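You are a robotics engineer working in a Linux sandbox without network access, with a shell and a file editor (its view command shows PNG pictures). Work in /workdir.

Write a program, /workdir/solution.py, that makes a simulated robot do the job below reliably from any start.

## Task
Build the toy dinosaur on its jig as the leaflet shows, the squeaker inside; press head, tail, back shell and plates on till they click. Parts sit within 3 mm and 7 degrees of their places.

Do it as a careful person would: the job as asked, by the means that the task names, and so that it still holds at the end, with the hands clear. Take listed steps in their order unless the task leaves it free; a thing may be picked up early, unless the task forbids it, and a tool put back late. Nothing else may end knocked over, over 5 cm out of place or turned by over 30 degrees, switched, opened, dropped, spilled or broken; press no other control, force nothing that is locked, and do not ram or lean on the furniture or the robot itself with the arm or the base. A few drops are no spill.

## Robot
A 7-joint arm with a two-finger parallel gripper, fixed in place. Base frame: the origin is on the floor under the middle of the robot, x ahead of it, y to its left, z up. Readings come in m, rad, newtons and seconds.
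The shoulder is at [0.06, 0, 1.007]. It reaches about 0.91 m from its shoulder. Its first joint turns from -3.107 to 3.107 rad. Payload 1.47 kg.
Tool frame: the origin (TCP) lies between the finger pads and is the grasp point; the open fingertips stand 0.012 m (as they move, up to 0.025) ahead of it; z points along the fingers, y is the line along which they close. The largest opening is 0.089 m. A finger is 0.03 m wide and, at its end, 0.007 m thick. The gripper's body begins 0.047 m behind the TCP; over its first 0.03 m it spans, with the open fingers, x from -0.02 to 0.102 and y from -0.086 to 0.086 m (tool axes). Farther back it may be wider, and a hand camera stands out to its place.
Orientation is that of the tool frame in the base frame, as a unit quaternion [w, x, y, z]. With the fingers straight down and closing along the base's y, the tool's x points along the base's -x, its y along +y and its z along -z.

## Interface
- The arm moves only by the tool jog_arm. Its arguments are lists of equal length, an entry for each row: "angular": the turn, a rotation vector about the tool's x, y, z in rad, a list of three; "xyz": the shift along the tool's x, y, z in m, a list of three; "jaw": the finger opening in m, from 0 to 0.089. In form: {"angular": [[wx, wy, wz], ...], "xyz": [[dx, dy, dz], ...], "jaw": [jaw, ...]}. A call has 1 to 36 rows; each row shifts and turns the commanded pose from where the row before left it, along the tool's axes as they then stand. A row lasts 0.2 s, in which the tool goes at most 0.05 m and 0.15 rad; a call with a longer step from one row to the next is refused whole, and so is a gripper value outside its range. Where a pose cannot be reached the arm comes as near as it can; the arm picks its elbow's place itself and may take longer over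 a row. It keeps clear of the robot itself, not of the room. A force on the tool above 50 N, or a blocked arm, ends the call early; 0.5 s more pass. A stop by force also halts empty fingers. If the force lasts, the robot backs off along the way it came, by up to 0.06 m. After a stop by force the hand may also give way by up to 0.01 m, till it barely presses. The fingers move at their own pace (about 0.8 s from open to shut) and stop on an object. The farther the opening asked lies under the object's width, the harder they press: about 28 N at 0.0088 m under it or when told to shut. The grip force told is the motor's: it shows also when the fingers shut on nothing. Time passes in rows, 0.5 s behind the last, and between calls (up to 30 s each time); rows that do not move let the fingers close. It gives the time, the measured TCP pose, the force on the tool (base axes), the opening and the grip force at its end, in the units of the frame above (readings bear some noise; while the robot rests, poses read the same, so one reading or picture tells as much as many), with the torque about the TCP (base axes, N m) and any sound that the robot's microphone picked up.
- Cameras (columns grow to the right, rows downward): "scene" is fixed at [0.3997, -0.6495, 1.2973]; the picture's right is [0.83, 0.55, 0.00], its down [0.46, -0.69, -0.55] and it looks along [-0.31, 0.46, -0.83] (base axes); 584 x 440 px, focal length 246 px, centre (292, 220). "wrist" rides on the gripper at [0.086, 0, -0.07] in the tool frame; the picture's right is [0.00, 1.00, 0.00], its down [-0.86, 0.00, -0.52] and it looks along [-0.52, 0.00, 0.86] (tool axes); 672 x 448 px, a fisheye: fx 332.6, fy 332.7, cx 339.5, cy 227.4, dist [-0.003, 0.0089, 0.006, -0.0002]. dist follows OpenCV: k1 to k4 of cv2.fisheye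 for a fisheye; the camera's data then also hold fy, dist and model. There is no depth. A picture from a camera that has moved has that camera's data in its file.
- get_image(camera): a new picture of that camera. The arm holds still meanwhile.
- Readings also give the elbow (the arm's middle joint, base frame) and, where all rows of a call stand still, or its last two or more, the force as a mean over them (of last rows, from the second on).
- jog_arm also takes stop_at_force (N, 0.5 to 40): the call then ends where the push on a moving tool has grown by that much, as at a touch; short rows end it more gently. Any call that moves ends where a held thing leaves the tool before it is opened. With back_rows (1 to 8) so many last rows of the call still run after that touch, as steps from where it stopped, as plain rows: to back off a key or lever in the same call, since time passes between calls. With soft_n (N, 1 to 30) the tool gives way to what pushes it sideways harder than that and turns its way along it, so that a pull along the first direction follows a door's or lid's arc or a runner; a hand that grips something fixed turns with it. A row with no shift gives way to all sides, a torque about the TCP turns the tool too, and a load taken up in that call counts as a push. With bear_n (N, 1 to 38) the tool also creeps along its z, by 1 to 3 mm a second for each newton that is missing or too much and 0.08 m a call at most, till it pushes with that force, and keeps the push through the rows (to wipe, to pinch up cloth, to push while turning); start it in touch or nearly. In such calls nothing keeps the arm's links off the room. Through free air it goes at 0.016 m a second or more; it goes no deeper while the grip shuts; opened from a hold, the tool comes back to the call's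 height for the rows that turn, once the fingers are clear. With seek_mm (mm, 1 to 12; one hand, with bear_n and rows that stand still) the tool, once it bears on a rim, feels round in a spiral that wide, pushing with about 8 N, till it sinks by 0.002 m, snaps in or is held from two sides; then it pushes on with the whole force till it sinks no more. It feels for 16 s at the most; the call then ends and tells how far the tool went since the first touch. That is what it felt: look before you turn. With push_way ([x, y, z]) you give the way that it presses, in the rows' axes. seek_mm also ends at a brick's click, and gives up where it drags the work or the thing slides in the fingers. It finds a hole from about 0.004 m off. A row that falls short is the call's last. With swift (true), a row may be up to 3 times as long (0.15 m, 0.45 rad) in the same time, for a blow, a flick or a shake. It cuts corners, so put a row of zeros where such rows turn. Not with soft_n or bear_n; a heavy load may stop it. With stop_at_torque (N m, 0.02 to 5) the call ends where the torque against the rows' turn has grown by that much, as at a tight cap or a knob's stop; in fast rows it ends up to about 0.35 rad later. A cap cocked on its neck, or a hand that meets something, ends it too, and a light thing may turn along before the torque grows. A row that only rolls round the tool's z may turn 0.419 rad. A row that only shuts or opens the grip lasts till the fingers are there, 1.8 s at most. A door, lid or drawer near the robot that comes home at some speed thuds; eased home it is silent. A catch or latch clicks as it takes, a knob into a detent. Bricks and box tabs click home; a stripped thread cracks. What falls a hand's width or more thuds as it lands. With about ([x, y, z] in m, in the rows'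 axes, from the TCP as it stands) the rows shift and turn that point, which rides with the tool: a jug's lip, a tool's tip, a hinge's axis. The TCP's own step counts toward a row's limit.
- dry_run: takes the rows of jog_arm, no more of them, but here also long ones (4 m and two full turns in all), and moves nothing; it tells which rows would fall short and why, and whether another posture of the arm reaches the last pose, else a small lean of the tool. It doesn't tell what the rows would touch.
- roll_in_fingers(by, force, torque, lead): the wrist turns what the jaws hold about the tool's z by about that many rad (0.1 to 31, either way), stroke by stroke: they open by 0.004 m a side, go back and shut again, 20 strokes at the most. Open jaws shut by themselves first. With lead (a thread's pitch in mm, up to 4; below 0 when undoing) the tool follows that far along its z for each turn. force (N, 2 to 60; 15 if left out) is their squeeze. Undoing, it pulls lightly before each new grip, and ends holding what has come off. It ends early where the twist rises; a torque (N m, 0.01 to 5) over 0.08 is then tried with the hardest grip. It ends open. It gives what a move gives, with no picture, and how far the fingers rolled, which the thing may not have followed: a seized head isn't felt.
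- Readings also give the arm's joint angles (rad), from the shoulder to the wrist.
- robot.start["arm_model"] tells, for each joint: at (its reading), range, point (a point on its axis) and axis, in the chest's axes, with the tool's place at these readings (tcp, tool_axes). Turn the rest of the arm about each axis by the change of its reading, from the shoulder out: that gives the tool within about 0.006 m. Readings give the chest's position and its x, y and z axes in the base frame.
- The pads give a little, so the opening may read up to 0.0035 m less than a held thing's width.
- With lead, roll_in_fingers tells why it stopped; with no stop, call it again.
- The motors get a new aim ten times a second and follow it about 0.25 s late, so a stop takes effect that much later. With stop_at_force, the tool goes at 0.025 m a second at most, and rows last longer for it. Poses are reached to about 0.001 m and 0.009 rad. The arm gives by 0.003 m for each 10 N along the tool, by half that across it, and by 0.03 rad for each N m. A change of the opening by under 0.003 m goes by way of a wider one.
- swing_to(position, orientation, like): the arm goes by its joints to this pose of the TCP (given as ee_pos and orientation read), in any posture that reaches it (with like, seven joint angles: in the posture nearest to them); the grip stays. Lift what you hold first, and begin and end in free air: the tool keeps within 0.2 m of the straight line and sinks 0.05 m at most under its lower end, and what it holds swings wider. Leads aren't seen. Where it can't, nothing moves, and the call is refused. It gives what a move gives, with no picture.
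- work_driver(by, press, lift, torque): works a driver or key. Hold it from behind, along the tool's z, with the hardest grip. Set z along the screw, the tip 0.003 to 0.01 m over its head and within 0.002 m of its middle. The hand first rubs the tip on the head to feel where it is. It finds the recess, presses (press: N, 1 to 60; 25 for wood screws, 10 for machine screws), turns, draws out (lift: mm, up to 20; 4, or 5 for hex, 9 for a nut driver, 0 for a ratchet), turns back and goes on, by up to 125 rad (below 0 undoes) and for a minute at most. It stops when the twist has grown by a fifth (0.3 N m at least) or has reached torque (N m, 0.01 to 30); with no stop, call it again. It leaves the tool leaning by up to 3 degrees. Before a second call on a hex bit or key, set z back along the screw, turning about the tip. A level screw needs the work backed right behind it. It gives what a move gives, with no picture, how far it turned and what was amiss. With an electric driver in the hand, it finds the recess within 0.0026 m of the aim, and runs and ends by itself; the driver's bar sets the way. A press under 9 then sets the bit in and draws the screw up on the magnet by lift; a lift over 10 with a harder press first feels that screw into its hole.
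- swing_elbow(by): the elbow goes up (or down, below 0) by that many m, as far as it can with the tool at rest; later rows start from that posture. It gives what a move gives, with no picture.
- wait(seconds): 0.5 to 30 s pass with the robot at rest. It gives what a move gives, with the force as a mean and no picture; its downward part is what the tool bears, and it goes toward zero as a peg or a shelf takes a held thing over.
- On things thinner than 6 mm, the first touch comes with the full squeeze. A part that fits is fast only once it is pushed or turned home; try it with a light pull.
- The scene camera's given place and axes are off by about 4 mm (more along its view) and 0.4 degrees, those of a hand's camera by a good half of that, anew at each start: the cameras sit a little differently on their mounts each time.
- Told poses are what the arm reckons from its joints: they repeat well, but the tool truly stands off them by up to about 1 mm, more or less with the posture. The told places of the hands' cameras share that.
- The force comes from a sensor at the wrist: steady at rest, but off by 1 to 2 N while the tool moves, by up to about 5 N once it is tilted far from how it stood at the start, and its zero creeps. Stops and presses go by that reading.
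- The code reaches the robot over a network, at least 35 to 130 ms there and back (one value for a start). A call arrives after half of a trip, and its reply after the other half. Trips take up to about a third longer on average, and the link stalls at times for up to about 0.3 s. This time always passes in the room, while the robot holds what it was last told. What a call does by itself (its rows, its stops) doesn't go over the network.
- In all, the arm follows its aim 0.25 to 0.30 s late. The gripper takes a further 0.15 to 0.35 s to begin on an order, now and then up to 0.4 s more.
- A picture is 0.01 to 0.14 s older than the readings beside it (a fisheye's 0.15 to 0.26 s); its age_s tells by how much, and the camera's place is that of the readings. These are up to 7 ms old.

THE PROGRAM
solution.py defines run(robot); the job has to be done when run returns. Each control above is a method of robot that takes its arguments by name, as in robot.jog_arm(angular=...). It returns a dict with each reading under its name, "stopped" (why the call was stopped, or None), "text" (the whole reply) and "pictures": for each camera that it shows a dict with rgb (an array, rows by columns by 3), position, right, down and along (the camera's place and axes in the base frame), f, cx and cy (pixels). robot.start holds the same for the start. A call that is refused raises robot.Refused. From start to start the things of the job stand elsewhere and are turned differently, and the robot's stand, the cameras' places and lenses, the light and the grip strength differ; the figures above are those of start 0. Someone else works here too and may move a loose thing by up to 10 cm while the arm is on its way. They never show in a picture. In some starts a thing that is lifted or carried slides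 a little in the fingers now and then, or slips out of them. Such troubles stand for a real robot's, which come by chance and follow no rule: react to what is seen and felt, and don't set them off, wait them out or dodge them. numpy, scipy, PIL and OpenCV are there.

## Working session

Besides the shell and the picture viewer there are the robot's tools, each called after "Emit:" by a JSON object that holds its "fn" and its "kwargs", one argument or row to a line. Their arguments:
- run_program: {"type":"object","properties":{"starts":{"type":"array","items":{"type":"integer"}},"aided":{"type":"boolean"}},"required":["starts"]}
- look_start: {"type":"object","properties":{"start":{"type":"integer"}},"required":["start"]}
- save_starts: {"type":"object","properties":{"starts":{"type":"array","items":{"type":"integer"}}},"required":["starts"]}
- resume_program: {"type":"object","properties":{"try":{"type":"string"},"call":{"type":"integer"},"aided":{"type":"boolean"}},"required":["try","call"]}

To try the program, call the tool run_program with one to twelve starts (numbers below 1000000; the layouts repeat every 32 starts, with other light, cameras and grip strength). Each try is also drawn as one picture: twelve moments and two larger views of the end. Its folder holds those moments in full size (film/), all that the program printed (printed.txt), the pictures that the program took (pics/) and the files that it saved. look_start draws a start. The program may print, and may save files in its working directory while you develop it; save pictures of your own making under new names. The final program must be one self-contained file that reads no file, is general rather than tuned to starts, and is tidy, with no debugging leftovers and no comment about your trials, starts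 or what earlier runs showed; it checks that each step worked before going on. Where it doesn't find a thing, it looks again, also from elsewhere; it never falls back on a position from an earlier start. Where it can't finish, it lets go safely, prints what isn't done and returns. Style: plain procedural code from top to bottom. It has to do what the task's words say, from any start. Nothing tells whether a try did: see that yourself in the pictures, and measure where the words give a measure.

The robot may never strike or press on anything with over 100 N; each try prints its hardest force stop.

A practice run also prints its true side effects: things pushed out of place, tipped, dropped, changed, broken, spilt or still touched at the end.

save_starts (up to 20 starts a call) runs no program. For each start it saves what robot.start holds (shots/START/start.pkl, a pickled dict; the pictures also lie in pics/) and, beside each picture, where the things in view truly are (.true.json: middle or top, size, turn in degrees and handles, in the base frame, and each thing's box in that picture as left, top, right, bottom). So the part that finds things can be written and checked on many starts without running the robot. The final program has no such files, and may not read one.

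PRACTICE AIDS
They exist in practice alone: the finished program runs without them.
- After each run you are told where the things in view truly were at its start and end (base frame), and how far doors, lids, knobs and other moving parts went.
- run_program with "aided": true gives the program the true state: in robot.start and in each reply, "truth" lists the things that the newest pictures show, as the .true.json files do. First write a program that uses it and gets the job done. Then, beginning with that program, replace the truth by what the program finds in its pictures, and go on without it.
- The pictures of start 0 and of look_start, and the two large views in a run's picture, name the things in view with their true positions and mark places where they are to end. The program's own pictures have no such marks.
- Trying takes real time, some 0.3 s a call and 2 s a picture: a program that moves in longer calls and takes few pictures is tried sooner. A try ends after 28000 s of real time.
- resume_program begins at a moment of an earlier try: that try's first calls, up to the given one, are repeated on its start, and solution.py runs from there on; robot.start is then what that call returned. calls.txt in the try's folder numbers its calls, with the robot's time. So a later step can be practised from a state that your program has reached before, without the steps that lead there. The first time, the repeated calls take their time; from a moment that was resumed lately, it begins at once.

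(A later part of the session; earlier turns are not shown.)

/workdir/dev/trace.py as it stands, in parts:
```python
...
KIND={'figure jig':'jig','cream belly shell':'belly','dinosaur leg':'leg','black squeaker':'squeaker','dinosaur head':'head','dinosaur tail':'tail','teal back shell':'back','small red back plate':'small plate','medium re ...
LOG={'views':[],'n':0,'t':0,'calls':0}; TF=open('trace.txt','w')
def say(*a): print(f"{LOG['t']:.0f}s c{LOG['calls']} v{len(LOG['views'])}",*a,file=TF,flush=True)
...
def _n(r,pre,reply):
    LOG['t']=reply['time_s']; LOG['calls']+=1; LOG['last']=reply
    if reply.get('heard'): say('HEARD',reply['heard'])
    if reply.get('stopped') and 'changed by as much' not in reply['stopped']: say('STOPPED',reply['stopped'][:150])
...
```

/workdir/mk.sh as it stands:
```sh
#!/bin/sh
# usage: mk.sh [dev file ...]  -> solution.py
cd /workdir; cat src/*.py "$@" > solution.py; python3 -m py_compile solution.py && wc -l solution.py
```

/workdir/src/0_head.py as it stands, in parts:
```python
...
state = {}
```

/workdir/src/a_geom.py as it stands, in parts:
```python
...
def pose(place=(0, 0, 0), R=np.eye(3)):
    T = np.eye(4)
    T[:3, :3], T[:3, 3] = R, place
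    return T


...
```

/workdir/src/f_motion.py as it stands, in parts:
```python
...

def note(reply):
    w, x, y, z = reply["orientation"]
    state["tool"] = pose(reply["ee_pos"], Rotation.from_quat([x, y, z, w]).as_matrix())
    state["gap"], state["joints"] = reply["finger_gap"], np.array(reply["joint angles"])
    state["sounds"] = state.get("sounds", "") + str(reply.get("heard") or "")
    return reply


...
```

```bash
cd /workdir && cat src/j_handle.py src/z_run.py
```

```text
# ---------------------------------------------------------------- handling a part

def holding():
    return state["gap"] > 3 * MM


def clicked():
    return "snap" in state["sounds"].rpartition("pop")[2]


def has_stayed(part):
    """Whether a last picture from above still shows the part where it was seen; its pose is refined by that."""
    view, screens, doubt = take_view(), members(things("board", "tray") + toy()), [0.001] * 3 + [0.02] * 3
    shown = contour(part["shape"], part["T"], view, screens)["length"] > 40
    if shown and part["failures"] < 2 and fit(members([part]), [view], doubt, screens=screens)[1] < 0.4:
        return False
    part["T"] = fit(members([part]), part["views"] + [view], doubt, widths=(2, 1.5, 1, 1), screens=screens)[0] @ part["T"]
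    return True


def come_down(tool, opening):
    """Lowers the open fingers round a part; for a grip near the floor they feel for that. Returns the pose reached."""
    slide(shifted(tool, UP * (state["tool"][2, 3] - tool[2, 3])))
    room = floor_room(tool, opening)
    if slide(shifted(tool, UP * 4 * MM), stride=0.005, stop_at_force=5)["stopped"]:
        return None
    if room < 2.5 * MM and push_down(6 * MM + room, 3):
        error = floor_room(state["tool"], opening)
        if error > 3 * MM:
            return None
        tool = shifted(tool, UP * error)
        slide(tool, rest=1)
    elif slide(tool, stride=0.002, rest=1, stop_at_force=4)["stopped"] and state["tool"][2, 3] > tool[2, 3] + 2.5 * MM:
        return None
    return tool


def pick_up(part, grip, pick):
    """Grips a part and lifts it. Tells whether the hand holds it."""
    set_jaw(pick["opening"])
    before = middle_of(part)
    if not travel(pick["above"], pick["joints"]) or not has_stayed(part):
        return False
    tool = come_down(shifted(pick["tool"], middle_of(part) - before), pick["opening"])
    if tool is not None:
        set_jaw(0)
        if abs(state["gap"] - grip["width"]) < 2.5 * MM:
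            aside = (carry(inverse(state["tool"]) @ tool, grip["pinch"]) - grip["pinch"]) * [1, 0, 1]
            state["held"], part["in_hand"], part["pinch"] = part, shifted(grip["in_hand"], aside), grip["pinch"]
        else:
            set_jaw(max(pick["opening"], state["gap"] + 6 * MM))
    slide(shifted(state["tool"], UP * 0.02), stride=0.008)
    slide(shifted(state["tool"], UP * (pick["above"][2, 3] - state["tool"][2, 3])))
    return state["held"] is not None and holding()


def measure_in_hand(part, view, screens):
    """Finds the held part between the fingers, also where it has slid or swung."""
    T, across, pinch = state["tool"] @ part["in_hand"], state["tool"][:3, 1], carry(state["tool"], part["pinch"])
    level = unit(np.cross(UP, across))
    axes = np.column_stack([level, across, np.cross(level, across)])
    down, best = axes[:, 2] * -np.sign(axes[2, 2]), (0.35, T)
    rounds = ([(0, slid, 0) for slid in (0, 3, 6, 9, 12)],
              [(aside, slid, 0) for aside in (-8, -4, 4, 8) for slid in (0, 4, 8)],
              [(0, slid, swung) for slid in (0, 5, 10) for swung in (-0.45, -0.3, -0.15, 0.15, 0.3, 0.45)])
    for guessed in rounds:
        for aside, slid, swung in guessed:
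            start = pose(pinch + (aside * level + slid * down) * MM, turn(swung * across)) @ pose(-pinch) @ T
            moved = bool(aside or slid or swung)
            doubt = [0.0008 + 0.001 * bool(aside or swung), 0.0004, 0.001 + 0.001 * moved, 0.008, 0.015 + 0.04 * moved, 0.015]
            motion, quality = fit([(part["shape"], start)], [view], doubt, axes, (5, 3, 2, 1.5, 1, 1), screens)
            best = max(best, (quality - 0.05 * moved - 0.03 * bool(aside or swung), motion @ start), key=lambda found: found[0])
        if best[0] > 0.55:
            break
    part["in_hand"] = inverse(state["tool"]) @ best[1]
    return best[0]


def move_with(group, motion):
    for thing in group:
        thing["T"] = motion @ thing["T"]


def refit(bearers, views, screens):
    """Fits what a part is to be set on, and carries the correction over to all that is joined to it."""
    group = bearers if bearers[0]["kind"] == "board" else toy()
    others = members(thing for thing in group if not any(thing is bearer for bearer in bearers))
    for widths, doubt in (((5, 3, 2, 1.5, 1, 1), 0.002), ((16, 11, 7, 5, 3, 2, 1.5, 1, 1), 0.008)):
        motion, quality = fit(members(bearers), views, [doubt, doubt, 0.0006, 0.001, 0.001, 8 * doubt], widths=widths, screens=others + screens)
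        if quality > 0.5:
            move_with(group, motion)
            return motion
    return None


def aim(part, goal, bearers):
    """Measures the held part and its goal in one picture. Returns the goal; None if it isn't there."""
    view = take_view()
    if not holding():
        return None
    measure_in_hand(part, view, members(bearers))
    motion = refit(bearers, [view], [(part["shape"], state["tool"] @ part["in_hand"])]) if bearers else np.eye(4)
    return None if motion is None else motion @ goal


def short_of(part, goal):
    """How far the held part is above its goal."""
    return (state["tool"] @ part["in_hand"])[2, 3] - goal[2, 3]


def hover(part, goal, height, aside=(0, 0)):
    """Holds the part over its goal, or a little aside: along and across the camera's line (mm)."""
    across = unit(state["tool"][:3, 1] * [1, 1, 0])
    slide(shifted(goal, UP * height + (aside[0] * np.cross(across, UP) + aside[1] * across) * MM) @ inverse(part["in_hand"]), stride=0.008, rest=1)


def set_in(part, goal, bearers):
    """Lowers the held part into its socket, feeling round where it meets the rim. Returns its pose there, or None."""
    entry, inside = np.array(SOCKETS[part["kind"]][:2]) * MM
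    clicks = part["kind"] in CLICKING and bearers[0]["kind"] != "board"
    slide(shifted(state["tool"], -UP * (short_of(part, goal) - entry - 6 * MM)), stride=0.005, stop_at_force=4)
    for number, aside in enumerate(FEELERS):
        if number in (0, 1, 5):
            hover(part, goal, entry + 6 * MM)
            goal = aim(part, goal, bearers)
            if goal is None:
                return None
        hover(part, goal, entry + 4 * MM, aside)
        state["sounds"] = ""
        for force in (3, 5, 8):
            touched = push_down(short_of(part, goal) + 5 * MM, force)
            short = short_of(part, goal)
            if not touched or not holding():
                return None
            if clicked() or short < 1.2 * MM and not clicks or force > 3 and (short > inside or part["kind"] in ("head", "tail")):
                break
        if clicked() or short < inside:
            return goal
        slide(shifted(state["tool"], UP * (entry + 4 * MM - short)), stride=0.004)
    return None


def let_go(part, T, opening):
    """Opens the fingers and draws the hand up, out of reach of the part."""
    set_jaw(max(opening, state["gap"] + 4.5 * MM))
    state["held"], part["T"], part["sure"], part["views"] = None, T, False, []
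    slide(shifted(state["tool"], UP * 0.02), stride=0.008)
    rise()


def deliver(part, place, bearers):
    """Carries the held part to where it goes, sets it there and lets go. Tells whether all that went well."""
    if not travel(place["above"], place["joints"]):
        return False
    goal = aim(part, place["goal"], bearers)
    if goal is None:
        return False
    hover(part, goal, short_of(part, goal))
    if bearers:
        goal = set_in(part, goal, bearers)
    else:
        slide(shifted(state["tool"], -UP * (short_of(part, goal) - 12 * MM)), stride=0.005, stop_at_force=4)
        push_down(short_of(part, goal) + 10 * MM, 2.5)
    if goal is None or not holding():
        return False
    let_go(part, goal, place["opening"])
    return True


def give_up(part):
    """Frees the hand after a move that went wrong: it sets the part down, or notes where the part fell."""
    rise()
    if holding():
        measure_in_hand(part, take_view(), [])
        spot, R = free_spot(part), (state["tool"] @ part["in_hand"])[:3, :3]
        goals = [resting(part["shape"], turn(UP * yaw) @ R, spot, spot[2]) for yaw in np.radians(np.arange(0, 360, 30))]
        grip = {"in_hand": part["in_hand"], "width": state["gap"]}
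        for high in (0, 0.01, 0.03):
            place = holding() and plan_place(part, grip, [shifted(goal, UP * high) for goal in goals], site(spot, [part]), state["joints"], 20)
            if place and deliver(part, place, []):
                return
    if state["held"] is not None:
        part["T"] = state["tool"] @ part["in_hand"]
        state.update(held=None, things=things(but=[part]), lost_at=np.append(middle_of(part)[:2], state["table_height"] + 0.015))
        note(state["robot"].wait(seconds=2))


def press(part, clicks):
    """Presses a part home with the shut fingertips, harder each time, till it clicks."""
    stance = plan_press(part)
    set_jaw(0)
    if stance and travel(stance["above"], stance["joints"]):
        state["sounds"] = ""
        slide(shifted(stance["tool"], UP * 12 * MM), stride=0.005, stop_at_force=4)
        for force in (3, 6, 9, 12, 16)[:2 if not clicks else 3 if part["kind"] in PLATES else 5]:
            if not push_down(state["tool"][2, 3] - stance["tool"][2, 3] + 9 * MM, force) or clicked():
                break
        rise()


# ---------------------------------------------------------------- the job

def set_up(robot):
    note(robot.start)
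    picture = robot.start["pictures"]["wrist"]
    state.update(robot=robot, jaw=WIDE_OPEN, mount_fix=np.eye(4), mat=mat_colour(picture["rgb"]), calibrated=False,
                 shapes=build_shapes(), things=[], held=None, last_seen=None, lost_at=None,
                 arm={name: np.array(value) for name, value in robot.start["arm_model"].items()},
                 chest=np.array(robot.start["chest position"]), mount=inverse(state["tool"]) @ told_camera(picture))
    state["shoulder"] = state["chest"] + state["arm"]["point"][0]
    state["table_height"] = state["shoulder"][2] - SHOULDER_HEIGHT
    state["places"] = [{"step": step, "kind": kind, "on": bearer, "offset": flat_pose(x * MM, y * MM, z * MM, np.radians(yaw)),
                        "part": None, "clicked": False, "failures": 0} for step, kind, bearer, x, y, z, yaw in PLACES]


def survey():
    """Finds the table, what stands on it and which way the jig points, and corrects the camera on the jig."""
    for _ in range(3):
        views = overview()
        find_big_things(views)
        near = []
        for tilts in ((0,), (0,), (0,), (0.6, -0.4, 0.35)) if things("jig") else ():
            near += filter(None, [look_at(things("jig")[0]["T"][:3, 3], near, 0.22, tilts)])
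        if len(near) > 1 and calibrate(near):
            for view in views + near:
                view["open"] = open_pixels(view)
            jig = things("jig")[0]
            jig["T"] = right_way_round("jig", jig["T"], near)[0]
            for thing in things("tray", "board", "leaflet"):
                thing["T"] = fit_flat(thing["kind"], thing["T"], views)[0]
            find_parts(views, state["table"][:3, 3], 0.72, False)
            return True
        state["mount_fix"] = np.eye(4)
    return False


def searches(colour):
    """Ever wider ways to look for a part that isn't where it was; each turn of the loop does one."""
    if state["lost_at"] is not None:
        point, state["lost_at"] = state["lost_at"], None
        yield inspect(point, colour, 0.16)
    set_jaw(WIDE_OPEN)
    yield find_parts(overview(), state["table"][:3, 3], 0.72, False)
    depth, width = state["table_size"] - 0.13
    for x in np.linspace(-depth, depth, 3):
        for y in np.linspace(-width, width, 5):
            yield inspect(carry(state["table"], [x, y, 0.015]), colour, 0.17)


def find(kind):
    """A loose part of this kind, just seen from close by; None if there is none to be found."""
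    colour = state["shapes"][kind]["colour"]
    wider = searches(colour)
    for _ in range(60):
        likely = [thing for thing in loose(*PARTS_BY_COLOUR[colour])
                  if thing["kind"] == kind and (thing["views"] or thing["looks"] < 6) or not thing["sure"] and thing["looks"] == 0]
        if not likely:
            if next(wider, False) is False:
                break
            continue
        part = max(likely, key=lambda thing: thing["likeness"].get(kind, 0) + 0.3 * (thing["kind"] == kind) + 0.2 * thing["sure"]
                   - 0.25 * thing["failures"] + 0.1 * (thing is state["last_seen"]))
        if part is state["last_seen"] and part["kind"] == kind:
            return part
        point, known = middle_of(part), part["quality"] > 0.55
        part["views"] = []
        seen = inspect(point, colour)
        if seen is None or np.linalg.norm(middle_of(seen) - point) > 0.03:
            part["looks"] += 3
            state["lost_at"] = point if known else state["lost_at"]
    return None


def bearers_of(place):
    """What a place is on, with the parts already built beside it."""
    beside = [other["part"] for other in state["places"] if other["on"] == place["on"] and other["part"] and other is not place]
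    return [thing for thing in toy() if thing["kind"] == place["on"]] + beside


def goal_of(place):
    return bearers_of(place)[0]["T"] @ place["offset"]


def views_of(point):
    set_jaw(WIDE_OPEN)
    views = []
    for _ in range(2):
        views += filter(None, [look_at(point, views, 0.18)])
    return views


def sits(place, views):
    """How a part sits: "home", "near" its place, or "away"."""
    part, goal = place["part"], goal_of(place)
    screens, swing, found = members(thing for thing in toy() if thing is not part), 0.002 / part["shape"]["radius"], []
    for high in (0, 3, 7):
        start = shifted(goal, UP * high * MM)
        motion, quality = fit([(part["shape"], start)], views, [0.002] * 3 + [swing] * 3, widths=(5, 3, 2, 1.5, 1, 1), screens=screens)
        found.append((quality - 0.005 * high, motion @ start))
    quality, T = max(found, key=lambda match: match[0])
    off = np.linalg.norm(carry(T, part["shape"]["middle"]) - carry(goal, part["shape"]["middle"]))
    askew = lean(inverse(goal) @ T) if part["kind"] in ROUND else np.linalg.norm(turn_vector(inverse(goal) @ T))
    if quality < 0.45 or off > 9 * MM or askew > 0.35:
        return "away"
    part["T"] = flat_pose(*T[:3, 3], heading(T))
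    return "home" if off < 2.3 * MM and askew < 0.09 else "near"


def check(place):
    """Looks at a part in its place and presses it where it isn't home. One that is elsewhere counts as loose again."""
    part = place["part"]
    for presses in range(3):
        views = views_of(middle_of(part))
        refit(bearers_of(place), views, members([part]))
        verdict = sits(place, views)
        if verdict == "home" or verdict == "away" and presses:
            break
        if verdict == "near" and presses < 2:
            press(part, part["kind"] in CLICKING)
            place["clicked"] = clicked()
    if verdict != "home":
        place.update(part=None, clicked=False, failures=place["failures"] + 1)
        part.update(built=False, looks=0)
        state["lost_at"] = middle_of(part)


def fill(places):
    """Makes one move toward filling one of these places, which all take the same kind of part."""
    part = find(places[0]["kind"])
    plan = part and plan_step(part, [goal_of(place) for place in places])
    state["last_seen"] = None
    if not plan:
        places[0]["failures"] += 1 if part else MOST_FAILURES
        if part:
            part["failures"] += 1
        return
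    place = min(places, key=lambda place: np.linalg.norm(goal_of(place)[:3, 3] - plan["place"]["goal"][:3, 3]))
    if not (pick_up(part, plan["grip"], plan["pick"]) and deliver(part, plan["place"], plan.get("bearers", bearers_of(place)))):
        place["failures"] += 1
        part["failures"] += 1
        if state["held"]:
            give_up(part)
    elif "bearers" in plan:
        place["failures"] += 0.5
        part.update(laid=lean(part["T"]) > 1, failures=-1, looks=0)
    else:
        place["part"], part["built"] = part, True
        if part["kind"] in CLICKING and not clicked():
            press(part, True)
        place["clicked"] = clicked()
        check(place)


def review(places):
    """Looks once more at the parts of a step, since setting one may have disturbed another."""
    views = views_of(np.mean([middle_of(place["part"]) for place in places], 0))
    refit(bearers_of(places[0])[:1], views, [])
    for place in places:
        if sits(place, views) != "home":
            check(place)


def build(places):
    """Fills the places of one step. Tells whether all of them are filled."""
    for _ in range(3):
        while empty := [place for place in places if place["part"] is None and place["failures"] < MOST_FAILURES]:
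            fill([place for place in empty if place is empty[0] or place["kind"] == "leg"])
        if any(place["part"] is None for place in places):
            return False
        if len(places) > 1:
            review(places)
        if all(place["part"] for place in places):
            return True
    return False


def run(robot):
    set_up(robot)
    if not survey():
        print("Not done: the jig was not found.")
        return
    for step in range(PLACES[-1][0] + 1):
        if not build([place for place in state["places"] if place["step"] == step]):
            break
    set_jaw(WIDE_OPEN)
    travel(*overlook(bearing(state["tool"][:3, 3]), 0.5))
    missing = [place["kind"] for place in state["places"] if place["part"] is None]
    silent = [place["kind"] for place in state["places"] if place["part"] and place["kind"] in CLICKING and not place["clicked"]]
    if missing:
        print("Not done, not in place:", ", ".join(missing))
    if silent:
        print("In place, but no click was heard:", ", ".join(silent))
    if not missing and not silent:
        print("The dinosaur is built.")
```

```bash
cd /workdir && python3 - <<'E'
import re
p='src/f_motion.py'; s=open(p).read()
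s=s.replace('''def note(reply):
    w, x, y, z = reply["orientation"]
    state["tool"] = pose(reply["ee_pos"], Rotation.from_quat([x, y, z, w]).as_matrix())
    state["gap"], state["joints"] = reply["finger_gap"], np.array(reply["joint angles"])
    state["sounds"]''','''def note(reply):
    """Keeps what a reply tells of the arm, and the sounds that were heard."""
    if "orientation" in reply:
        w, x, y, z = reply["orientation"]
        state["tool"] = pose(reply["ee_pos"], Rotation.from_quat([x, y, z, w]).as_matrix())
        state["gap"], state["joints"] = reply["finger_gap"], np.array(reply["joint angles"])
    state["sounds"]''')
open(p,'w').write(s)
p='dev/trace.py'; s=open(p).read()
s=s.replace("LOG['t']=reply['time_s']; LOG['calls']+=1; LOG['last']=reply","LOG['t']=reply.get('time_s',LOG['t']); LOG['calls']+=1; LOG['last']=dict(LOG.get('last',{}),**{k:v for k,v in reply.items() if k!='pictures'})")
s=s.replace("LOG={'views':[],'n':0,'t':0,'calls':0}","LOG={'views':[],'n':0,'t':0,'calls':-1}")
open(p,'w').write(s)
E
./mk.sh dev/trace.py; cat show.sh; cat runs/020_start12/calls.txt; ls runs/020_start12
```

```text
1942 solution.py
#!/bin/sh
grep -v "^   TEXT\|^swing" runs/$1*/printed.txt | sed 's/stop=stopped in row \([0-9]*\): the force on the tool changed by as much a/stop \1/' | cut -c1-200
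1 2.3 s jog_arm
2 6.3 s swing_to
3 7.4 s wait
4 7.5 s get_image
calls.txt
film
film.png
log.pkl
pics
printed.txt
solution.py
trace.txt
```

Emit:
{"fn": "run_program", "kwargs": {
  "starts": [12],
  "aided": true
}}

```text
start 12: the program ran to its end; ended at 864 s after 639 calls; force stops 0; side effects: none; picture: runs/021_start12/film.png
truly, at the start (base frame, m): figure jig middle [0.46, -0.145, 0.75], turned -90.0 degrees; cream belly shell middle [0.313, 0.175, 0.759], turned 78.0 degrees; dinosaur leg middle [0.544, -0.316, 0.76], turned -120.0 degrees; dinosaur leg middle [0.337, -0.137, 0.754], turned -136.0 degrees; dinosaur leg middle [0.603, -0.276, 0.754], turned -61.0 degrees; dinosaur leg middle [0.416, -0.412, 0.76], turned -79.0 degrees; black squeaker middle [0.636, -0.399, 0.752], turned 87.0 degrees; dinosaur head middle [0.321, -0.078, 0.755], turned 9.0 degrees; dinosaur tail middle [0.636, 0.15, 0.755], turned -102.0 degrees; teal back shell middle [0.486, 0.256, 0.765], turned -157.0 degrees; small red back plate middle [0.621, -0.211, 0.754], turned -127.0 degrees; medium red back plate middle [0.554, -0.259, 0.758], turned -92.0 degrees; large red back plate middle [0.518, -0.405, 0.769], turned -90.0 degrees; medium red back plate middle [0.474, -0.46, 0.764], turned 38.0 degrees; small red back plate middle [0.501, -0.588, 0.754], turned 142.0 degrees; white parts board middle [0.46, -0.405, 0.749], turned -90.0 degrees
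truly, at the end (base frame, m): figure jig middle [0.46, -0.145, 0.75], turned -90.0 degrees; cream belly shell middle [0.46, -0.145, 0.791], turned -90.0 degrees; dinosaur leg middle [0.445, -0.111, 0.768], turned -153.0 degrees; dinosaur head middle [0.46, -0.072, 0.809], turned -90.0 degrees; dinosaur tail middle [0.46, -0.22, 0.809], turned -90.0 degrees; teal back shell middle [0.46, -0.144, 0.824], turned 90.0 degrees; small red back plate middle [0.46, -0.188, 0.847], turned -92.0 degrees; medium red back plate middle [0.46, -0.121, 0.853], turned -91.0 degrees; large red back plate middle [0.46, -0.144, 0.856], turned -90.0 degrees; medium red back plate middle [0.46, -0.167, 0.853], turned 90.0 degrees; small red back plate middle [0.461, -0.1, 0.847], turned 90.0 degrees; white parts board middle [0.46, -0.405, 0.749], turned -90.0 degrees; dinosaur leaflet middle [0.809, -0.189, 0.873], turned -79.0 degrees
The dinosaur is built.
```

```bash
cd /workdir && cat runs/021_start12/trace.txt | cut -c1-200
```

```text
20s c16 v5 overview 
38s c28 v9 calibrate True jig [ 459.1 -145.3  749.4] q0.74 L0 h90 UNSURE mount [-0.2 -1.1 -2.8]
62s c34 v11 inspect teal [ 603.4 -277.4  754. ] r0.07 -> leg [ 602.3 -275.5  753.6] q0.83 L1 h-88 views 2 truth [-0.7  0.5 -0.4] L0
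62s c34 v11 plan_step leg c0.1(p0.0 q0.0) y0 s0 d8 t1/0 m7
76s c41 v12 come_down floor 0.0 miss [-0.6 -0.3 -0.3]
79s c44 v12 pick_up True gap 22.4/22.5
83s c48 v13 aim hand q0.79 [ 0.6  0.1 -1.1] [-1.  -0.4  0. ] truth [-0.6  0.3  1.1] L2 goal [ 0.1 -0.3  0.2]
88s c53 v14 aim hand q0.82 [ 0.1  0.3 -0.4] [-0.1  0.3 -0.1] truth [-0.3 -0.6  1.1] L1 goal [-0.4 -0.   0.3]
94s c57 v14 set_in ok short 1.6 F[0.5, -0.2, 0.9] 3N:8.5 5N:0.0 8N:0.0
105s c67 v16 sits leg home [0.4 0.3 0.5] 0.0
112s c73 v18 inspect teal [ 542.6 -316.8  759.5] r0.07 -> leg [ 543.2 -316.2  759.9] q0.83 L1 h-103 views 2 truth [-0.8 -0.2 -0.1] L0
112s c73 v18 plan_step leg c0.2(p0.1 q0.0) y0 s0 d8 t1/0 m7
124s c80 v19 come_down floor 0.0 miss [-0.   0.3 -0.6]
127s c83 v19 pick_up True gap 22.4/22.5
131s c87 v20 aim hand q0.83 [ 0.6  0.4 -0.8] [0.3 0.1 0.1] truth [-0.6  0.1  0.5] L1 goal [ 0.3 -0.3 -0. ]
136s c92 v21 aim hand q0.78 [ 0.2 -0.  -0.3] [-0.1 -0.1 -0.1] truth [-0.3 -0.   1.4] L1 goal [-0.2  0.1  0.5]
142s c96 v21 set_in ok short 1.2 F[0.2, 0.2, 0.3] 3N:8.8 5N:0.0 8N:0.1
153s c106 v23 sits leg home [0.1 0.2 0.3] 0.0
159s c112 v25 inspect teal [ 334. -137.  754.] r0.07 -> leg [ 335.6 -136.7  753.1] q0.81 L1 h-40 views 2 truth [-1.4  0.3 -0.9] L0
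159s c112 v25 plan_step leg c0.0(p0.0 q0.0) y0 s0 d8 t1/0 m7
170s c119 v26 come_down floor 0.0 miss [-0.2  0.3 -0.1]
174s c122 v26 pick_up True gap 22.7/22.5
177s c126 v27 aim hand q0.81 [ 0.8  0.6 -1.2] [-0.6  2.1  0.2] truth [-0.4  0.2  0.5] L2 goal [ 0.1  0.5 -0.4]
183s c131 v28 aim hand q0.77 [ 0.2  0.2 -0.4] [-0.1 -0.1 -0. ] truth [-0.2 -0.7  1.2] L1 goal [-0.1  0.2  0.4]
188s c135 v28 set_in ok short 1.3 F[0.9, -0.4, 0.8] 3N:6.0 5N:2.7 8N:0.2
199s c145 v30 sits leg home [0.7 0.  1. ] 0.0
207s c151 v32 inspect teal [ 415.  -414.2  762.6] r0.07 -> leg [ 415.1 -412.2  759.1] q0.71 L1 h38 views 2 truth [-0.9 -0.2 -0.9] L0
207s c151 v32 plan_step leg c0.0(p0.0 q0.0) y0 s0 d8 t1/0 m7
220s c158 v33 come_down floor 0.0 miss [-0.4  0.3 -1.1]
224s c161 v33 pick_up True gap 22.7/22.5
227s c165 v34 aim hand q0.78 [ 0.1  0.6 -1.5] [-0.5  0.7 -0. ] truth [-0.7 -0.1  0.4] L1 goal [-0.1  0.1  0.3]
233s c170 v35 aim hand q0.77 [ 0.2  0.3 -0.5] [-0.1  0.  -0. ] truth [-0.6 -0.6  0.9] L1 goal [-0.4 -0.1  0.3]
238s c174 v35 set_in ok short 1.7 F[0.4, 0.1, 0.6] 3N:8.4 5N:0.0 8N:0.0
249s c184 v37 sits leg home [0.3 0.2 0.8] 0.0
256s c190 v39 sits leg home [-0.2  0.1  0.6] 0.0
256s c190 v39 sits leg home [-0.1 -0.4  1.4] 0.0
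256s c190 v39 sits leg home [0.6 0.3 0.5] 0.0
256s c190 v39 sits leg home [0.7 0.4 1.1] 0.0
262s c194 v40 travel FAILED miss 344.2 goal [211.8 388.5 864.9] j [ 1.3  0.1  0.   3.   0.1 -0.9 -0.5] at [ 1.1 -0.2  0.1  2.6  0.1  0.3  2.4]
262s c194 v40 travel FAILED miss 341.8 goal [196.3 387.5 854.8] j [ 1.3  0.2  0.   3.   0.2 -1.  -1. ] at [ 1.1 -0.2  0.1  2.6  0.1  0.3  2.4]
262s c194 v40 travel FAILED miss 279.1 goal [229.2 383.6 868.4] j [ 1.2  0.1  0.   3.  -0.  -0.9  0. ] at [ 1.1 -0.2  0.1  2.6  0.1  0.3  2.4]
262s c194 v40 travel FAILED miss 341.8 goal [196.3 387.5 854.8] j [ 1.2 -0.2  0.   2.7 -3.   0.4  2. ] at [ 1.1 -0.2  0.1  2.6  0.1  0.3  2.4]
262s c194 v40 travel FAILED miss 371.8 goal [191.7 373.8 908.3] j [ 1.4 -0.2  0.   3.1  0.3 -0.7 -0.6] at [ 1.1 -0.2  0.1  2.6  0.1  0.3  2.4]
262s c194 v40 travel FAILED miss 371.2 goal [165.6 371.8 891.1] j [ 1.6 -0.1  0.   3.1  0.4 -0.8 -1.1] at [ 1.1 -0.2  0.1  2.6  0.1  0.3  2.4]
262s c194 v40 look_at NO VIEW [264.5 465.1 759. ]
262s c194 v40 travel FAILED miss 344.2 goal [211.8 388.5 864.9] j [ 1.3  0.1  0.   3.   0.1 -0.9 -0.5] at [ 1.1 -0.2  0.1  2.6  0.1  0.3  2.4]
262s c194 v40 travel FAILED miss 341.8 goal [196.3 387.5 854.8] j [ 1.3  0.2  0.   3.   0.2 -1.  -1. ] at [ 1.1 -0.2  0.1  2.6  0.1  0.3  2.4]
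262s c194 v40 travel FAILED miss 279.1 goal [229.2 383.6 868.4] j [ 1.2  0.1  0.   3.  -0.  -0.9  0. ] at [ 1.1 -0.2  0.1  2.6  0.1  0.3  2.4]
262s c194 v40 travel FAILED miss 341.8 goal [196.3 387.5 854.8] j [ 1.2 -0.2  0.   2.7 -3.   0.4  2. ] at [ 1.1 -0.2  0.1  2.6  0.1  0.3  2.4]
262s c194 v40 travel FAILED miss 371.8 goal [191.7 373.8 908.3] j [ 1.4 -0.2  0.   3.1  0.3 -0.7 -0.6] at [ 1.1 -0.2  0.1  2.6  0.1  0.3  2.4]
262s c194 v40 travel FAILED miss 371.2 goal [165.6 371.8 891.1] j [ 1.6 -0.1  0.   3.1  0.4 -0.8 -1.1] at [ 1.1 -0.2  0.1  2.6  0.1  0.3  2.4]
262s c194 v40 look_at NO VIEW [264.5 465.1 759. ]
262s c194 v40 inspect cream [264.5 465.1 759. ] r0.07 -> None views 
266s c197 v41 travel FAILED miss 344.1 goal [211.8 388.5 864.9] j [ 1.3  0.1  0.   3.   0.1 -0.9 -0.5] at [ 1.1 -0.2  0.1  2.6  0.1  0.3  2.4]
266s c197 v41 travel FAILED miss 341.7 goal [196.3 387.5 854.8] j [ 1.3  0.2  0.   3.   0.2 -1.  -1. ] at [ 1.1 -0.2  0.1  2.6  0.1  0.3  2.4]
266s c197 v41 travel FAILED miss 279.0 goal [229.2 383.6 868.4] j [ 1.2  0.1  0.   3.  -0.  -0.9  0. ] at [ 1.1 -0.2  0.1  2.6  0.1  0.3  2.4]
266s c197 v41 travel FAILED miss 341.7 goal [196.3 387.5 854.8] j [ 1.2 -0.2  0.   2.7 -3.   0.4  2. ] at [ 1.1 -0.2  0.1  2.6  0.1  0.3  2.4]
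266s c197 v41 travel FAILED miss 371.8 goal [191.7 373.8 908.3] j [ 1.4 -0.2  0.   3.1  0.3 -0.7 -0.6] at [ 1.1 -0.2  0.1  2.6  0.1  0.3  2.4]
266s c197 v41 travel FAILED miss 371.2 goal [165.6 371.8 891.1] j [ 1.6 -0.1  0.   3.1  0.4 -0.8 -1.1] at [ 1.1 -0.2  0.1  2.6  0.1  0.3  2.4]
266s c197 v41 look_at NO VIEW [264.5 465.1 759. ]
266s c197 v41 travel FAILED miss 344.1 goal [211.8 388.5 864.9] j [ 1.3  0.1  0.   3.   0.1 -0.9 -0.5] at [ 1.1 -0.2  0.1  2.6  0.1  0.3  2.4]
266s c197 v41 travel FAILED miss 341.7 goal [196.3 387.5 854.8] j [ 1.3  0.2  0.   3.   0.2 -1.  -1. ] at [ 1.1 -0.2  0.1  2.6  0.1  0.3  2.4]
266s c197 v41 travel FAILED miss 279.0 goal [229.2 383.6 868.4] j [ 1.2  0.1  0.   3.  -0.  -0.9  0. ] at [ 1.1 -0.2  0.1  2.6  0.1  0.3  2.4]
266s c197 v41 travel FAILED miss 341.7 goal [196.3 387.5 854.8] j [ 1.2 -0.2  0.   2.7 -3.   0.4  2. ] at [ 1.1 -0.2  0.1  2.6  0.1  0.3  2.4]
266s c197 v41 travel FAILED miss 371.8 goal [191.7 373.8 908.3] j [ 1.4 -0.2  0.   3.1  0.3 -0.7 -0.6] at [ 1.1 -0.2  0.1  2.6  0.1  0.3  2.4]
266s c197 v41 travel FAILED miss 371.2 goal [165.6 371.8 891.1] j [ 1.6 -0.1  0.   3.1  0.4 -0.8 -1.1] at [ 1.1 -0.2  0.1  2.6  0.1  0.3  2.4]
266s c197 v41 look_at NO VIEW [264.5 465.1 759. ]
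266s c197 v41 inspect cream [264.5 465.1 759. ] r0.07 -> None views 
274s c203 v43 inspect cream [311.4 175.8 759. ] r0.07 -> belly [312.1 174.8 759. ] q0.84 L0 h-102 views 2 truth [-0.9 -0.2  0. ] L0
274s c203 v43 plan_step belly c0.3(p0.1 q0.2) y0 s0 d9 t0/0 m7
288s c210 v44 come_down floor 0.0 miss [-0.   0.2  0.5]
292s c213 v44 pick_up True gap 58.0/58.6
300s c217 v45 aim hand q0.50 [-0.9 -0.7 -3. ] [-2.9  1.9  0.1] truth [-1.9 -0.1  0.3] L6 goal [-0.5  0.3 -0.2]
306s c222 v46 aim hand q0.74 [0.2 0.2 0.1] [-2.1 -0.1  0.2] truth [-1.7  0.2  0.7] L3 goal [ 0.4 -0.2  0.1]
310s c224 v46 set_in ok short 0.7 F[-0.1, 0.4, 0.2] 3N:13.5
320s c234 v48 sits belly home [-0.1 -0.1  0.5] -0.2
330s c241 v50 inspect black [ 636.4 -399.8  752.6] r0.07 -> squeaker [ 634.9 -398.6  752.1] q0.79 L0 h9 views 2 truth [-1.1  0.4  0.1] L0
330s c241 v50 plan_step squeaker c0.1(p0.0 q0.1) y0 s0 d6 t0/0 m7
340s c248 v51 come_down floor 0.0 miss [-0.1  0.3  0.5]
344s c251 v51 pick_up True gap 25.6/25.8
347s c254 v51 STOPPED the held thing left the tool; the commanded pose is now the measured one
347s c254 v51 travel FAILED miss 211.6 goal [ 459.  -145.4  865.4] j [-0.3 -0.   0.   2.4 -0.   0.8 -0.3] at [-0.5  0.5 -0.   1.6  0.   1.  -0.2]
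347s c254 v51 deliver FAILED gap 0.0
350s c255 v51 give_up lost_at [ 0.6 -0.3  0.8]
378s c268 v55 inspect black [ 585.8 -273.   755. ] r0.16 -> None views 
394s c274 v57 inspect black [ 651.9 -417.3  751.3] r0.07 -> squeaker [ 651.2 -416.1  751.5] q0.68 L0 h-7 views 2 truth [-0.8 -0.1 -0.5] L180
394s c274 v57 plan_step squeaker c0.4(p0.2 q0.1) y0 s0 d6 t15/15 m7
410s c284 v58 pick_up True gap 26.0/25.8
416s c289 v59 aim hand q0.52 [-0.5  0.1 -1. ] [-0.2 -4.7  0. ] truth [-0.7 -0.3  0.4] L180 goal [ 0.5 -0.1 -0.2]
421s c294 v60 aim hand q0.55 [ 1.  -0.3  9.9] [ 0.2 41.7 -0.6] truth [-1.2  0.2 -9.8] L175 goal [-0.3  0.1  0.3]
426s c296 v60 set_in ok short -0.0 F[-0.2, 0.5, -1.5] 3N:8.9
439s c307 v62 sits squeaker away [ 0. -0.  0.] 0.0
446s c313 v64 sits squeaker home [ 0.6 -0.2  0.7] 0.0
452s c319 v66 inspect teal [318.6 -77.2 753.5] r0.07 -> head [320.4 -78.2 754.5] q0.87 L0 h-171 views 2 truth [-0.6 -0.2 -0.5] L0
452s c319 v66 plan_step head c1.4(p0.1 q1.0) y0 s-6 d5 t0/0 m7
465s c326 v67 come_down floor 0.0 miss [ 0.3 -0.5  0.4]
468s c329 v67 pick_up True gap 17.9/18.3
473s c333 v68 aim hand q0.72 [ 0.7  0.6 -0.5] [-0.1 -0.5  0.4] truth [-1.1  1.1  0.4] L0 goal [-0.1 -0.7  0.1]
478s c338 v69 aim hand q0.72 [ 0.7  0.2 -0.4] [ 0.   0.3 -0. ] truth [-1.6  0.1  0.2] L0 goal [-0.1 -0.   0.1]
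482s c341 v69 set_in ok short 5.6 F[-0.2, 0.4, -1.6] 3N:9.6 5N:3.2
496s c350 v69 HEARD snap
497s c351 v69 press head True 3N:8.3 6N:0.2 9N:4.0
505s c358 v71 sits head home [-0.3  0.  -0.3] 0.4
513s c364 v73 inspect teal [635.3 152.2 753. ] r0.07 -> tail [634.4 149.6 752.9] q0.81 L0 h-102 views 2 truth [-1.6 -0.4 -2.1] L0
513s c364 v73 plan_step tail c1.4(p0.0 q1.1) y0 s-6 d5 t0/0 m7
528s c374 v74 pick_up True gap 17.9/18.6
533s c378 v75 aim hand q0.76 [ 0.  -0.2 -0.9] [ 0.1  0.1 -1.2] truth [-1.2 -0.1 -1.7] L0 goal [-0.3  0.7  0.4]
539s c383 v76 aim hand q0.75 [ 0.4 -0.3  0.1] [-0.1  0.2 -0. ] truth [-1.   0.2 -1.6] L0 goal [-0.1  0.1  0.2]
543s c386 v76 set_in ok short 3.0 F[-0.1, 0.6, -1.3] 3N:15.3 5N:0.2
554s c393 v76 HEARD snap
555s c394 v76 press tail True 3N:12.2
563s c401 v78 sits tail home [0.1 0.2 0.2] -0.0
570s c407 v80 sits head home [-0.2  0.5 -0.5] 0.4
570s c407 v80 sits tail home [-0.1  0.2  0.6] 0.0
577s c413 v82 inspect teal [484.1 254.5 768.1] r0.07 -> back [485.1 255.8 767.9] q0.75 L0 h23 views 2 truth [-0.9 -0.2  2.9] L0
577s c413 v82 plan_step back c0.8(p0.2 q0.1) y0 s0 d4 t0/0 m7
592s c423 v83 pick_up True gap 58.8/59.0
597s c428 v84 aim hand q0.72 [1.6 1.2 3.1] [ 2.9  0.  -0.3] truth [-0.9  0.1  3.9] L3 goal [ 0.1 -0.3 -0.2]
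602s c433 v85 aim hand q0.77 [0.2 0.5 0.1] [ 0.1  0.  -0. ] truth [-0.5 -1.   4.5] L0 goal [ 0.  -0.1  0.3]
606s c435 v85 HEARD snap
606s c435 v85 set_in ok short 1.5 F[-0.3, 0.6, -0.8] 3N:10.3
616s c445 v87 sits back home [0.1 0.  0.4] 0.2
624s c451 v89 inspect red [ 620.5 -211.5  753.9] r0.07 -> small plate [ 620.1 -211.4  754.4] q0.78 L0 h54 views 2 truth [-0.9 -0.4  0.4] L0
624s c451 v89 plan_step small plate c0.4(p0.1 q0.3) y0 s0 d5 t15/15 m7
638s c461 v90 pick_up True gap 10.0/10.0
641s c465 v91 aim hand q0.65 [-0.5 -0.5  1.1] [-1.2  0.3 -1.3] truth [-0.9 -1.  -0.9] L2 goal [-0.2  0.2  0.2]
646s c470 v92 aim hand q0.69 [ 0.2 -0.6 -0.2] [-0.5  1.5 -0.5] truth [-1.4 -1.1 -0.7] L1 goal [-0.4 -0.2  0.2]
649s c472 v92 HEARD snap
649s c472 v92 set_in ok short 1.0 F[0.0, 0.1, -0.6] 3N:14.6
660s c482 v94 sits small plate home [0.1 0.1 1.8] -2.6
668s c488 v96 inspect red [ 473.7 -460.8  763.1] r0.07 -> medium plate [ 473.  -460.1  763.3] q0.81 L0 h38 views 2 truth [-1.  -0.1 -0.7] L0
668s c488 v96 plan_step medium plate c0.6(p0.1 q0.2) y0 s-6 d7 t0/0 m7
683s c495 v97 come_down floor 0.0 miss [-0.5  0.1 -0.2]
686s c498 v97 pick_up True gap 10.0/10.0
690s c502 v98 aim hand q0.52 [-0.8 -0.9  2.1] [ 0.4 -0.6 -0.6] truth [-0.5 -2.1 -1.1] L0 goal [-0.2 -0.5  0.1]
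696s c507 v99 aim hand q0.62 [ 0.4 -0.3 -0.5] [-0.1  0.3  0.6] truth [-1.3 -1.7 -1.6] L1 goal [-0.  -0.   0.2]
699s c509 v99 HEARD snap
699s c509 v99 set_in ok short -0.3 F[-0.9, -0.3, -1.2] 3N:15.1
710s c519 v101 sits medium plate home [0.2 0.1 1.3] -0.1
717s c525 v103 inspect red [ 517.3 -404.4  768.8] r0.07 -> large plate [ 517.3 -405.2  769.2] q0.80 L0 h90 views 2 truth [-0.7 -0.2  0.2] L0
717s c525 v103 plan_step large plate c0.6(p0.2 q0.0) y0 s6 d9 t0/0 m7
730s c532 v104 come_down floor 0.0 miss [0.2 0.3 0.9]
733s c535 v104 pick_up True gap 10.0/10.0
737s c539 v105 aim hand q0.77 [0.1 0.8 1.5] [ 0.4 -0.2  0.3] truth [-0.4 -0.6  0.9] L0 goal [ 0.1 -0.6 -0.1]
743s c544 v106 aim hand q0.72 [0.4 0.1 1.6] [-0.2 -1.2 -0.4] truth [-0.2 -1.8  1.6] L1 goal [0.2 0.1 0.7]
746s c546 v106 HEARD snap
746s c546 v106 set_in ok short 1.7 F[-0.4, 0.0, -0.4] 3N:13.2
757s c556 v108 sits large plate home [-0.3 -0.2  1.1] 0.7
764s c562 v110 inspect red [ 553.2 -259.1  757.5] r0.07 -> medium plate [ 553.4 -258.9  758.4] q0.81 L0 h89 views 2 truth [-0.6  0.1  0.4] L0
764s c562 v110 plan_step medium plate c0.6(p0.1 q0.1) y0 s6 d7 t0/0 m7
776s c569 v111 come_down floor 0.0 miss [-0.7  0.  -0.3]
780s c572 v111 pick_up True gap 10.0/10.0
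784s c577 v112 aim hand q0.77 [-0.5  0.7  0.6] [ 0.8 -0.2 -0.5] truth [-0.7  0.2 -0.4] L1 goal [ 0.2 -0.4  0.1]
790s c582 v113 aim hand q0.61 [-0.2  0.2  0.2] [-0.1 -0.3 -0.3] truth [-0.9  0.6 -0.7] L0 goal [0.  0.1 0.6]
794s c584 v113 HEARD snap
794s c584 v113 set_in ok short 0.4 F[-0.3, -0.1, -0.6] 3N:15.6
805s c594 v115 sits medium plate home [0.2 0.2 0.5] -0.9
812s c600 v117 inspect red [ 500.8 -591.8  754.5] r0.07 -> small plate [ 500.1 -588.3  754.2] q0.80 L0 h142 views 2 truth [-0.9 -0.3  0.2] L0
812s c600 v117 plan_step small plate c0.8(p0.1 q0.3) y0 s6 d5 t15/15 m7
824s c607 v118 come_down floor 0.0 miss [-0.2  0.5  0. ]
827s c610 v118 pick_up True gap 10.0/10.0
833s c615 v119 aim hand q0.77 [0.4 0.7 0.8] [ 0.9  0.5 -0.5] truth [-0.6  0.5 -0.7] L2 goal [ 0.  -0.3  0.7]
839s c620 v120 aim hand q0.77 [ 0.2  0.2 -0.1] [0.  0.3 0.2] truth [-0.6  0.6 -0. ] L1 goal [-0.   0.4  0.2]
842s c622 v120 HEARD snap
842s c622 v120 set_in ok short 1.1 F[-0.3, 0.2, -1.2] 3N:13.9
853s c632 v122 sits small plate home [-0.8  0.4  1.4] -0.8
860s c638 v124 sits small plate home [0.6 0.2 2.1] -1.9
860s c638 v124 sits medium plate home [-0.1 -0.1  1.7] 0.8
860s c638 v124 sits large plate home [-0.2 -0.3  1.2] 0.3
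860s c638 v124 sits medium plate home [ 0.6 -0.1  0.8] -0.7
860s c638 v124 sits small plate home [ 0.7 -0.2  1.3] 0.4
864s c639 v124 END cpu 112.427150293 [('squeaker', 1)]
```

View /workdir/runs/021_start12/film.png

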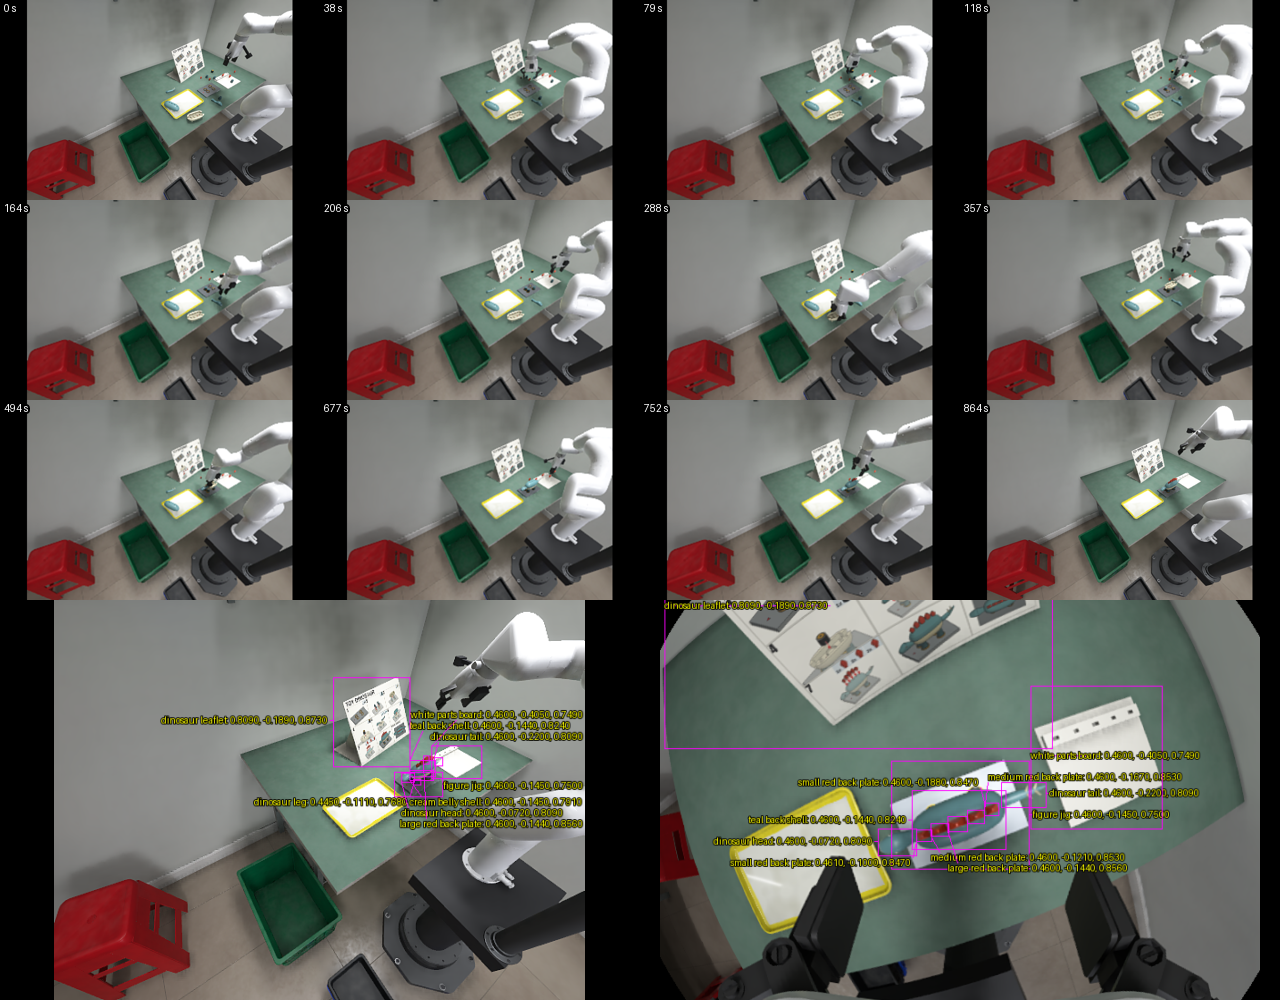

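```bash
cd /workdir && cat dev/vt.py; ls -la --time-style=full-iso runs/019_start*/log.pkl runs/016_start*/log.pkl | awk '{print $7,$9}'; ls runs/021_start12 runs/021_start12/pics | head -20; du -sh runs; df -h . | tail -1
```

```text
import numpy as np, cv2, pickle, glob, sys, time
from scipy.spatial.transform import Rotation
from scipy import ndimage
from scipy.optimize import least_squares
np.set_printoptions(precision=4,suppress=True,linewidth=200)
for f in sorted(glob.glob('/workdir/src/*.py')): exec(compile(open(f).read(),f,'exec'))
state.update(mount_fix=np.eye(4),mat=None,calibrated=False)
SH=build_shapes()
def loadview(f):
    r=pickle.load(open(f,'rb')); return make_view(r['pictures']['wrist'],pose(*r['pose']) if 'pose' in r else np.eye(4),r.get('gap',0.089))
def overlay(view,items,z=4,pad=12,box=None,match=None):
    lines=[contour(s,T,view,[o for o in items if o[1] is not T],spacing=2.0) for s,T in items]
    uv=np.vstack([l['uv'] for l in lines])
    if box is None:
        c=(uv.min(0)+uv.max(0))/2; h=(uv.max(0)-uv.min(0))/2+pad
    else: c=(uv.min(0)+uv.max(0))/2 if len(uv) else np.array([336,224]); h=np.array(box)/2
    lo=np.round(c-h); W,H=(2*h*z).astype(int)
    M=np.float32([[z,0,-lo[0]*z],[0,z,-lo[1]*z]])
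    im=cv2.warpAffine(view['rgb'],M,(W,H),flags=cv2.INTER_CUBIC)
    for l in lines:
        for p,o in zip((l['uv']-lo)*z,l['outline']): cv2.circle(im,(int(round(p[0])),int(round(p[1]))),1,(255,255,0) if o else (255,0,255),-1)
    return im[::-1,::-1]
def mont(ims,cols,out='/workdir/pics/a.png'):
    H=max(i.shape[0] for i in ims);W=max(i.shape[1] for i in ims)
    ims=[np.pad(i,((0,H-i.shape[0]),(0,W-i.shape[1]),(0,0))) for i in ims]
    while len(ims)%cols: ims.append(np.zeros_like(ims[0]))
    cv2.imwrite(out,np.vstack([np.hstack(ims[i:i+cols]) for i in range(0,len(ims),cols)])[:,:,::-1])
KIND={'figure jig':'jig','cream belly shell':'belly','dinosaur leg':'leg','black squeaker':'squeaker','dinosaur head':'head','dinosaur tail':'tail','teal back shell':'back','small red back plate':'small plate','medium red back plate':'medium plate','large red back plate':'large plate','white parts board':'board','tray of dinosaur shells':'tray','dinosaur leaflet':'leaflet'}
class FakeRobot: pass
def loadlog(f,tags=None):
    L=pickle.load(open(f,'rb')); r=FakeRobot(); r.start=L['start']
    global build_shapes
    keep=build_shapes; build_shapes=lambda: SH
    set_up(r); build_shapes=keep
    if state.get('mat') is None: state['mat']=mat_colour(L['start']['pictures']['wrist']['rgb'])
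    views=[]
    for v in L['views']:
        if tags is None or v['tag'] in tags:
            w=make_view(v['picture'],v['tool'],v['gap']); w['tag']=v['tag']; views.append(w)
    return L,views
def over(s): return loadlog(glob.glob(f'/workdir/runs/01[678]_start{s}/log.pkl')[0])
def compare(L,verbose=False,found=None):
    out=[]; P=[t for t in (found or things()) if t['kind'] not in FOOTPRINTS]; used=set()
    for t in L['truth']:
        k=KIND[t['name']]
        if k in FOOTPRINTS: continue
        d=[np.linalg.norm(middle_of(p)-t['centre']) for p in P]; i=int(np.argmin(d)) if d else -1
        if i<0 or d[i]>0.02: out.append(f"MISS {k} {t['centre']} tilt{t['tilt']}"); continue
        used.add(i); p=P[i]; tl=np.degrees(lean(p['T']))
        dy=np.degrees(wrap(heading(p['T'])-np.radians(t['yaw']+(180 if k in('belly','head') else 0))))
        if k in TWO_WAY or k=='belly': dy=(dy+90)%180-90
        if k in ROUND or t['tilt']>30: dy=0
        if verbose or p['kind']!=k or d[i]>0.008 or abs(tl-t['tilt'])>25 or p['quality']<0.55 or (abs(dy)>15 and k not in PLATES):
            out.append(f"{k}->{p['kind'] if p['kind']!=k else ''} q{p['quality']:.2f} {d[i]*1000:.0f}mm tilt{t['tilt']}/{tl:.0f} dy{dy:.0f}")
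    out+=[f"EXTRA {p['kind']} {middle_of(p).round(3)} q{p['quality']:.2f}" for i,p in enumerate(P) if i not in used]
    return out
18:23:24.386665941 runs/016_start32/log.pkl
18:23:27.641755513 runs/016_start33/log.pkl
18:23:25.052443437 runs/016_start34/log.pkl
18:23:10.215800635 runs/016_start35/log.pkl
18:23:42.458352797 runs/016_start36/log.pkl
18:23:03.774402368 runs/016_start37/log.pkl
18:23:25.778560736 runs/016_start38/log.pkl
18:23:08.338350902 runs/016_start39/log.pkl
18:23:41.381156136 runs/016_start40/log.pkl
18:23:35.322886673 runs/016_start41/log.pkl
18:23:39.683118722 runs/016_start42/log.pkl
18:23:10.347226519 runs/016_start43/log.pkl
18:45:45.417811938 runs/019_start65/log.pkl
18:45:28.465811223 runs/019_start67/log.pkl
18:45:45.969811962 runs/019_start68/log.pkl
18:45:23.181811001 runs/019_start72/log.pkl
18:45:46.201811972 runs/019_start74/log.pkl
18:45:54.573812325 runs/019_start77/log.pkl
18:45:28.673811232 runs/019_start81/log.pkl
18:45:22.505810972 runs/019_start82/log.pkl
18:45:54.781812333 runs/019_start87/log.pkl
18:45:38.493811646 runs/019_start89/log.pkl
runs/021_start12:
calls.txt
film
film.png
log.pkl
pics
printed.txt
solution.py
trace.txt

runs/021_start12/pics:
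000_scene.json
000_scene.png
000_wrist.json
000_wrist.png
005_wrist.json
005_wrist.png
008_wrist.json
008_wrist.png
012_wrist.json
1.4G	runs
/dev/vda        252G  2.9G   79G   4% /
```

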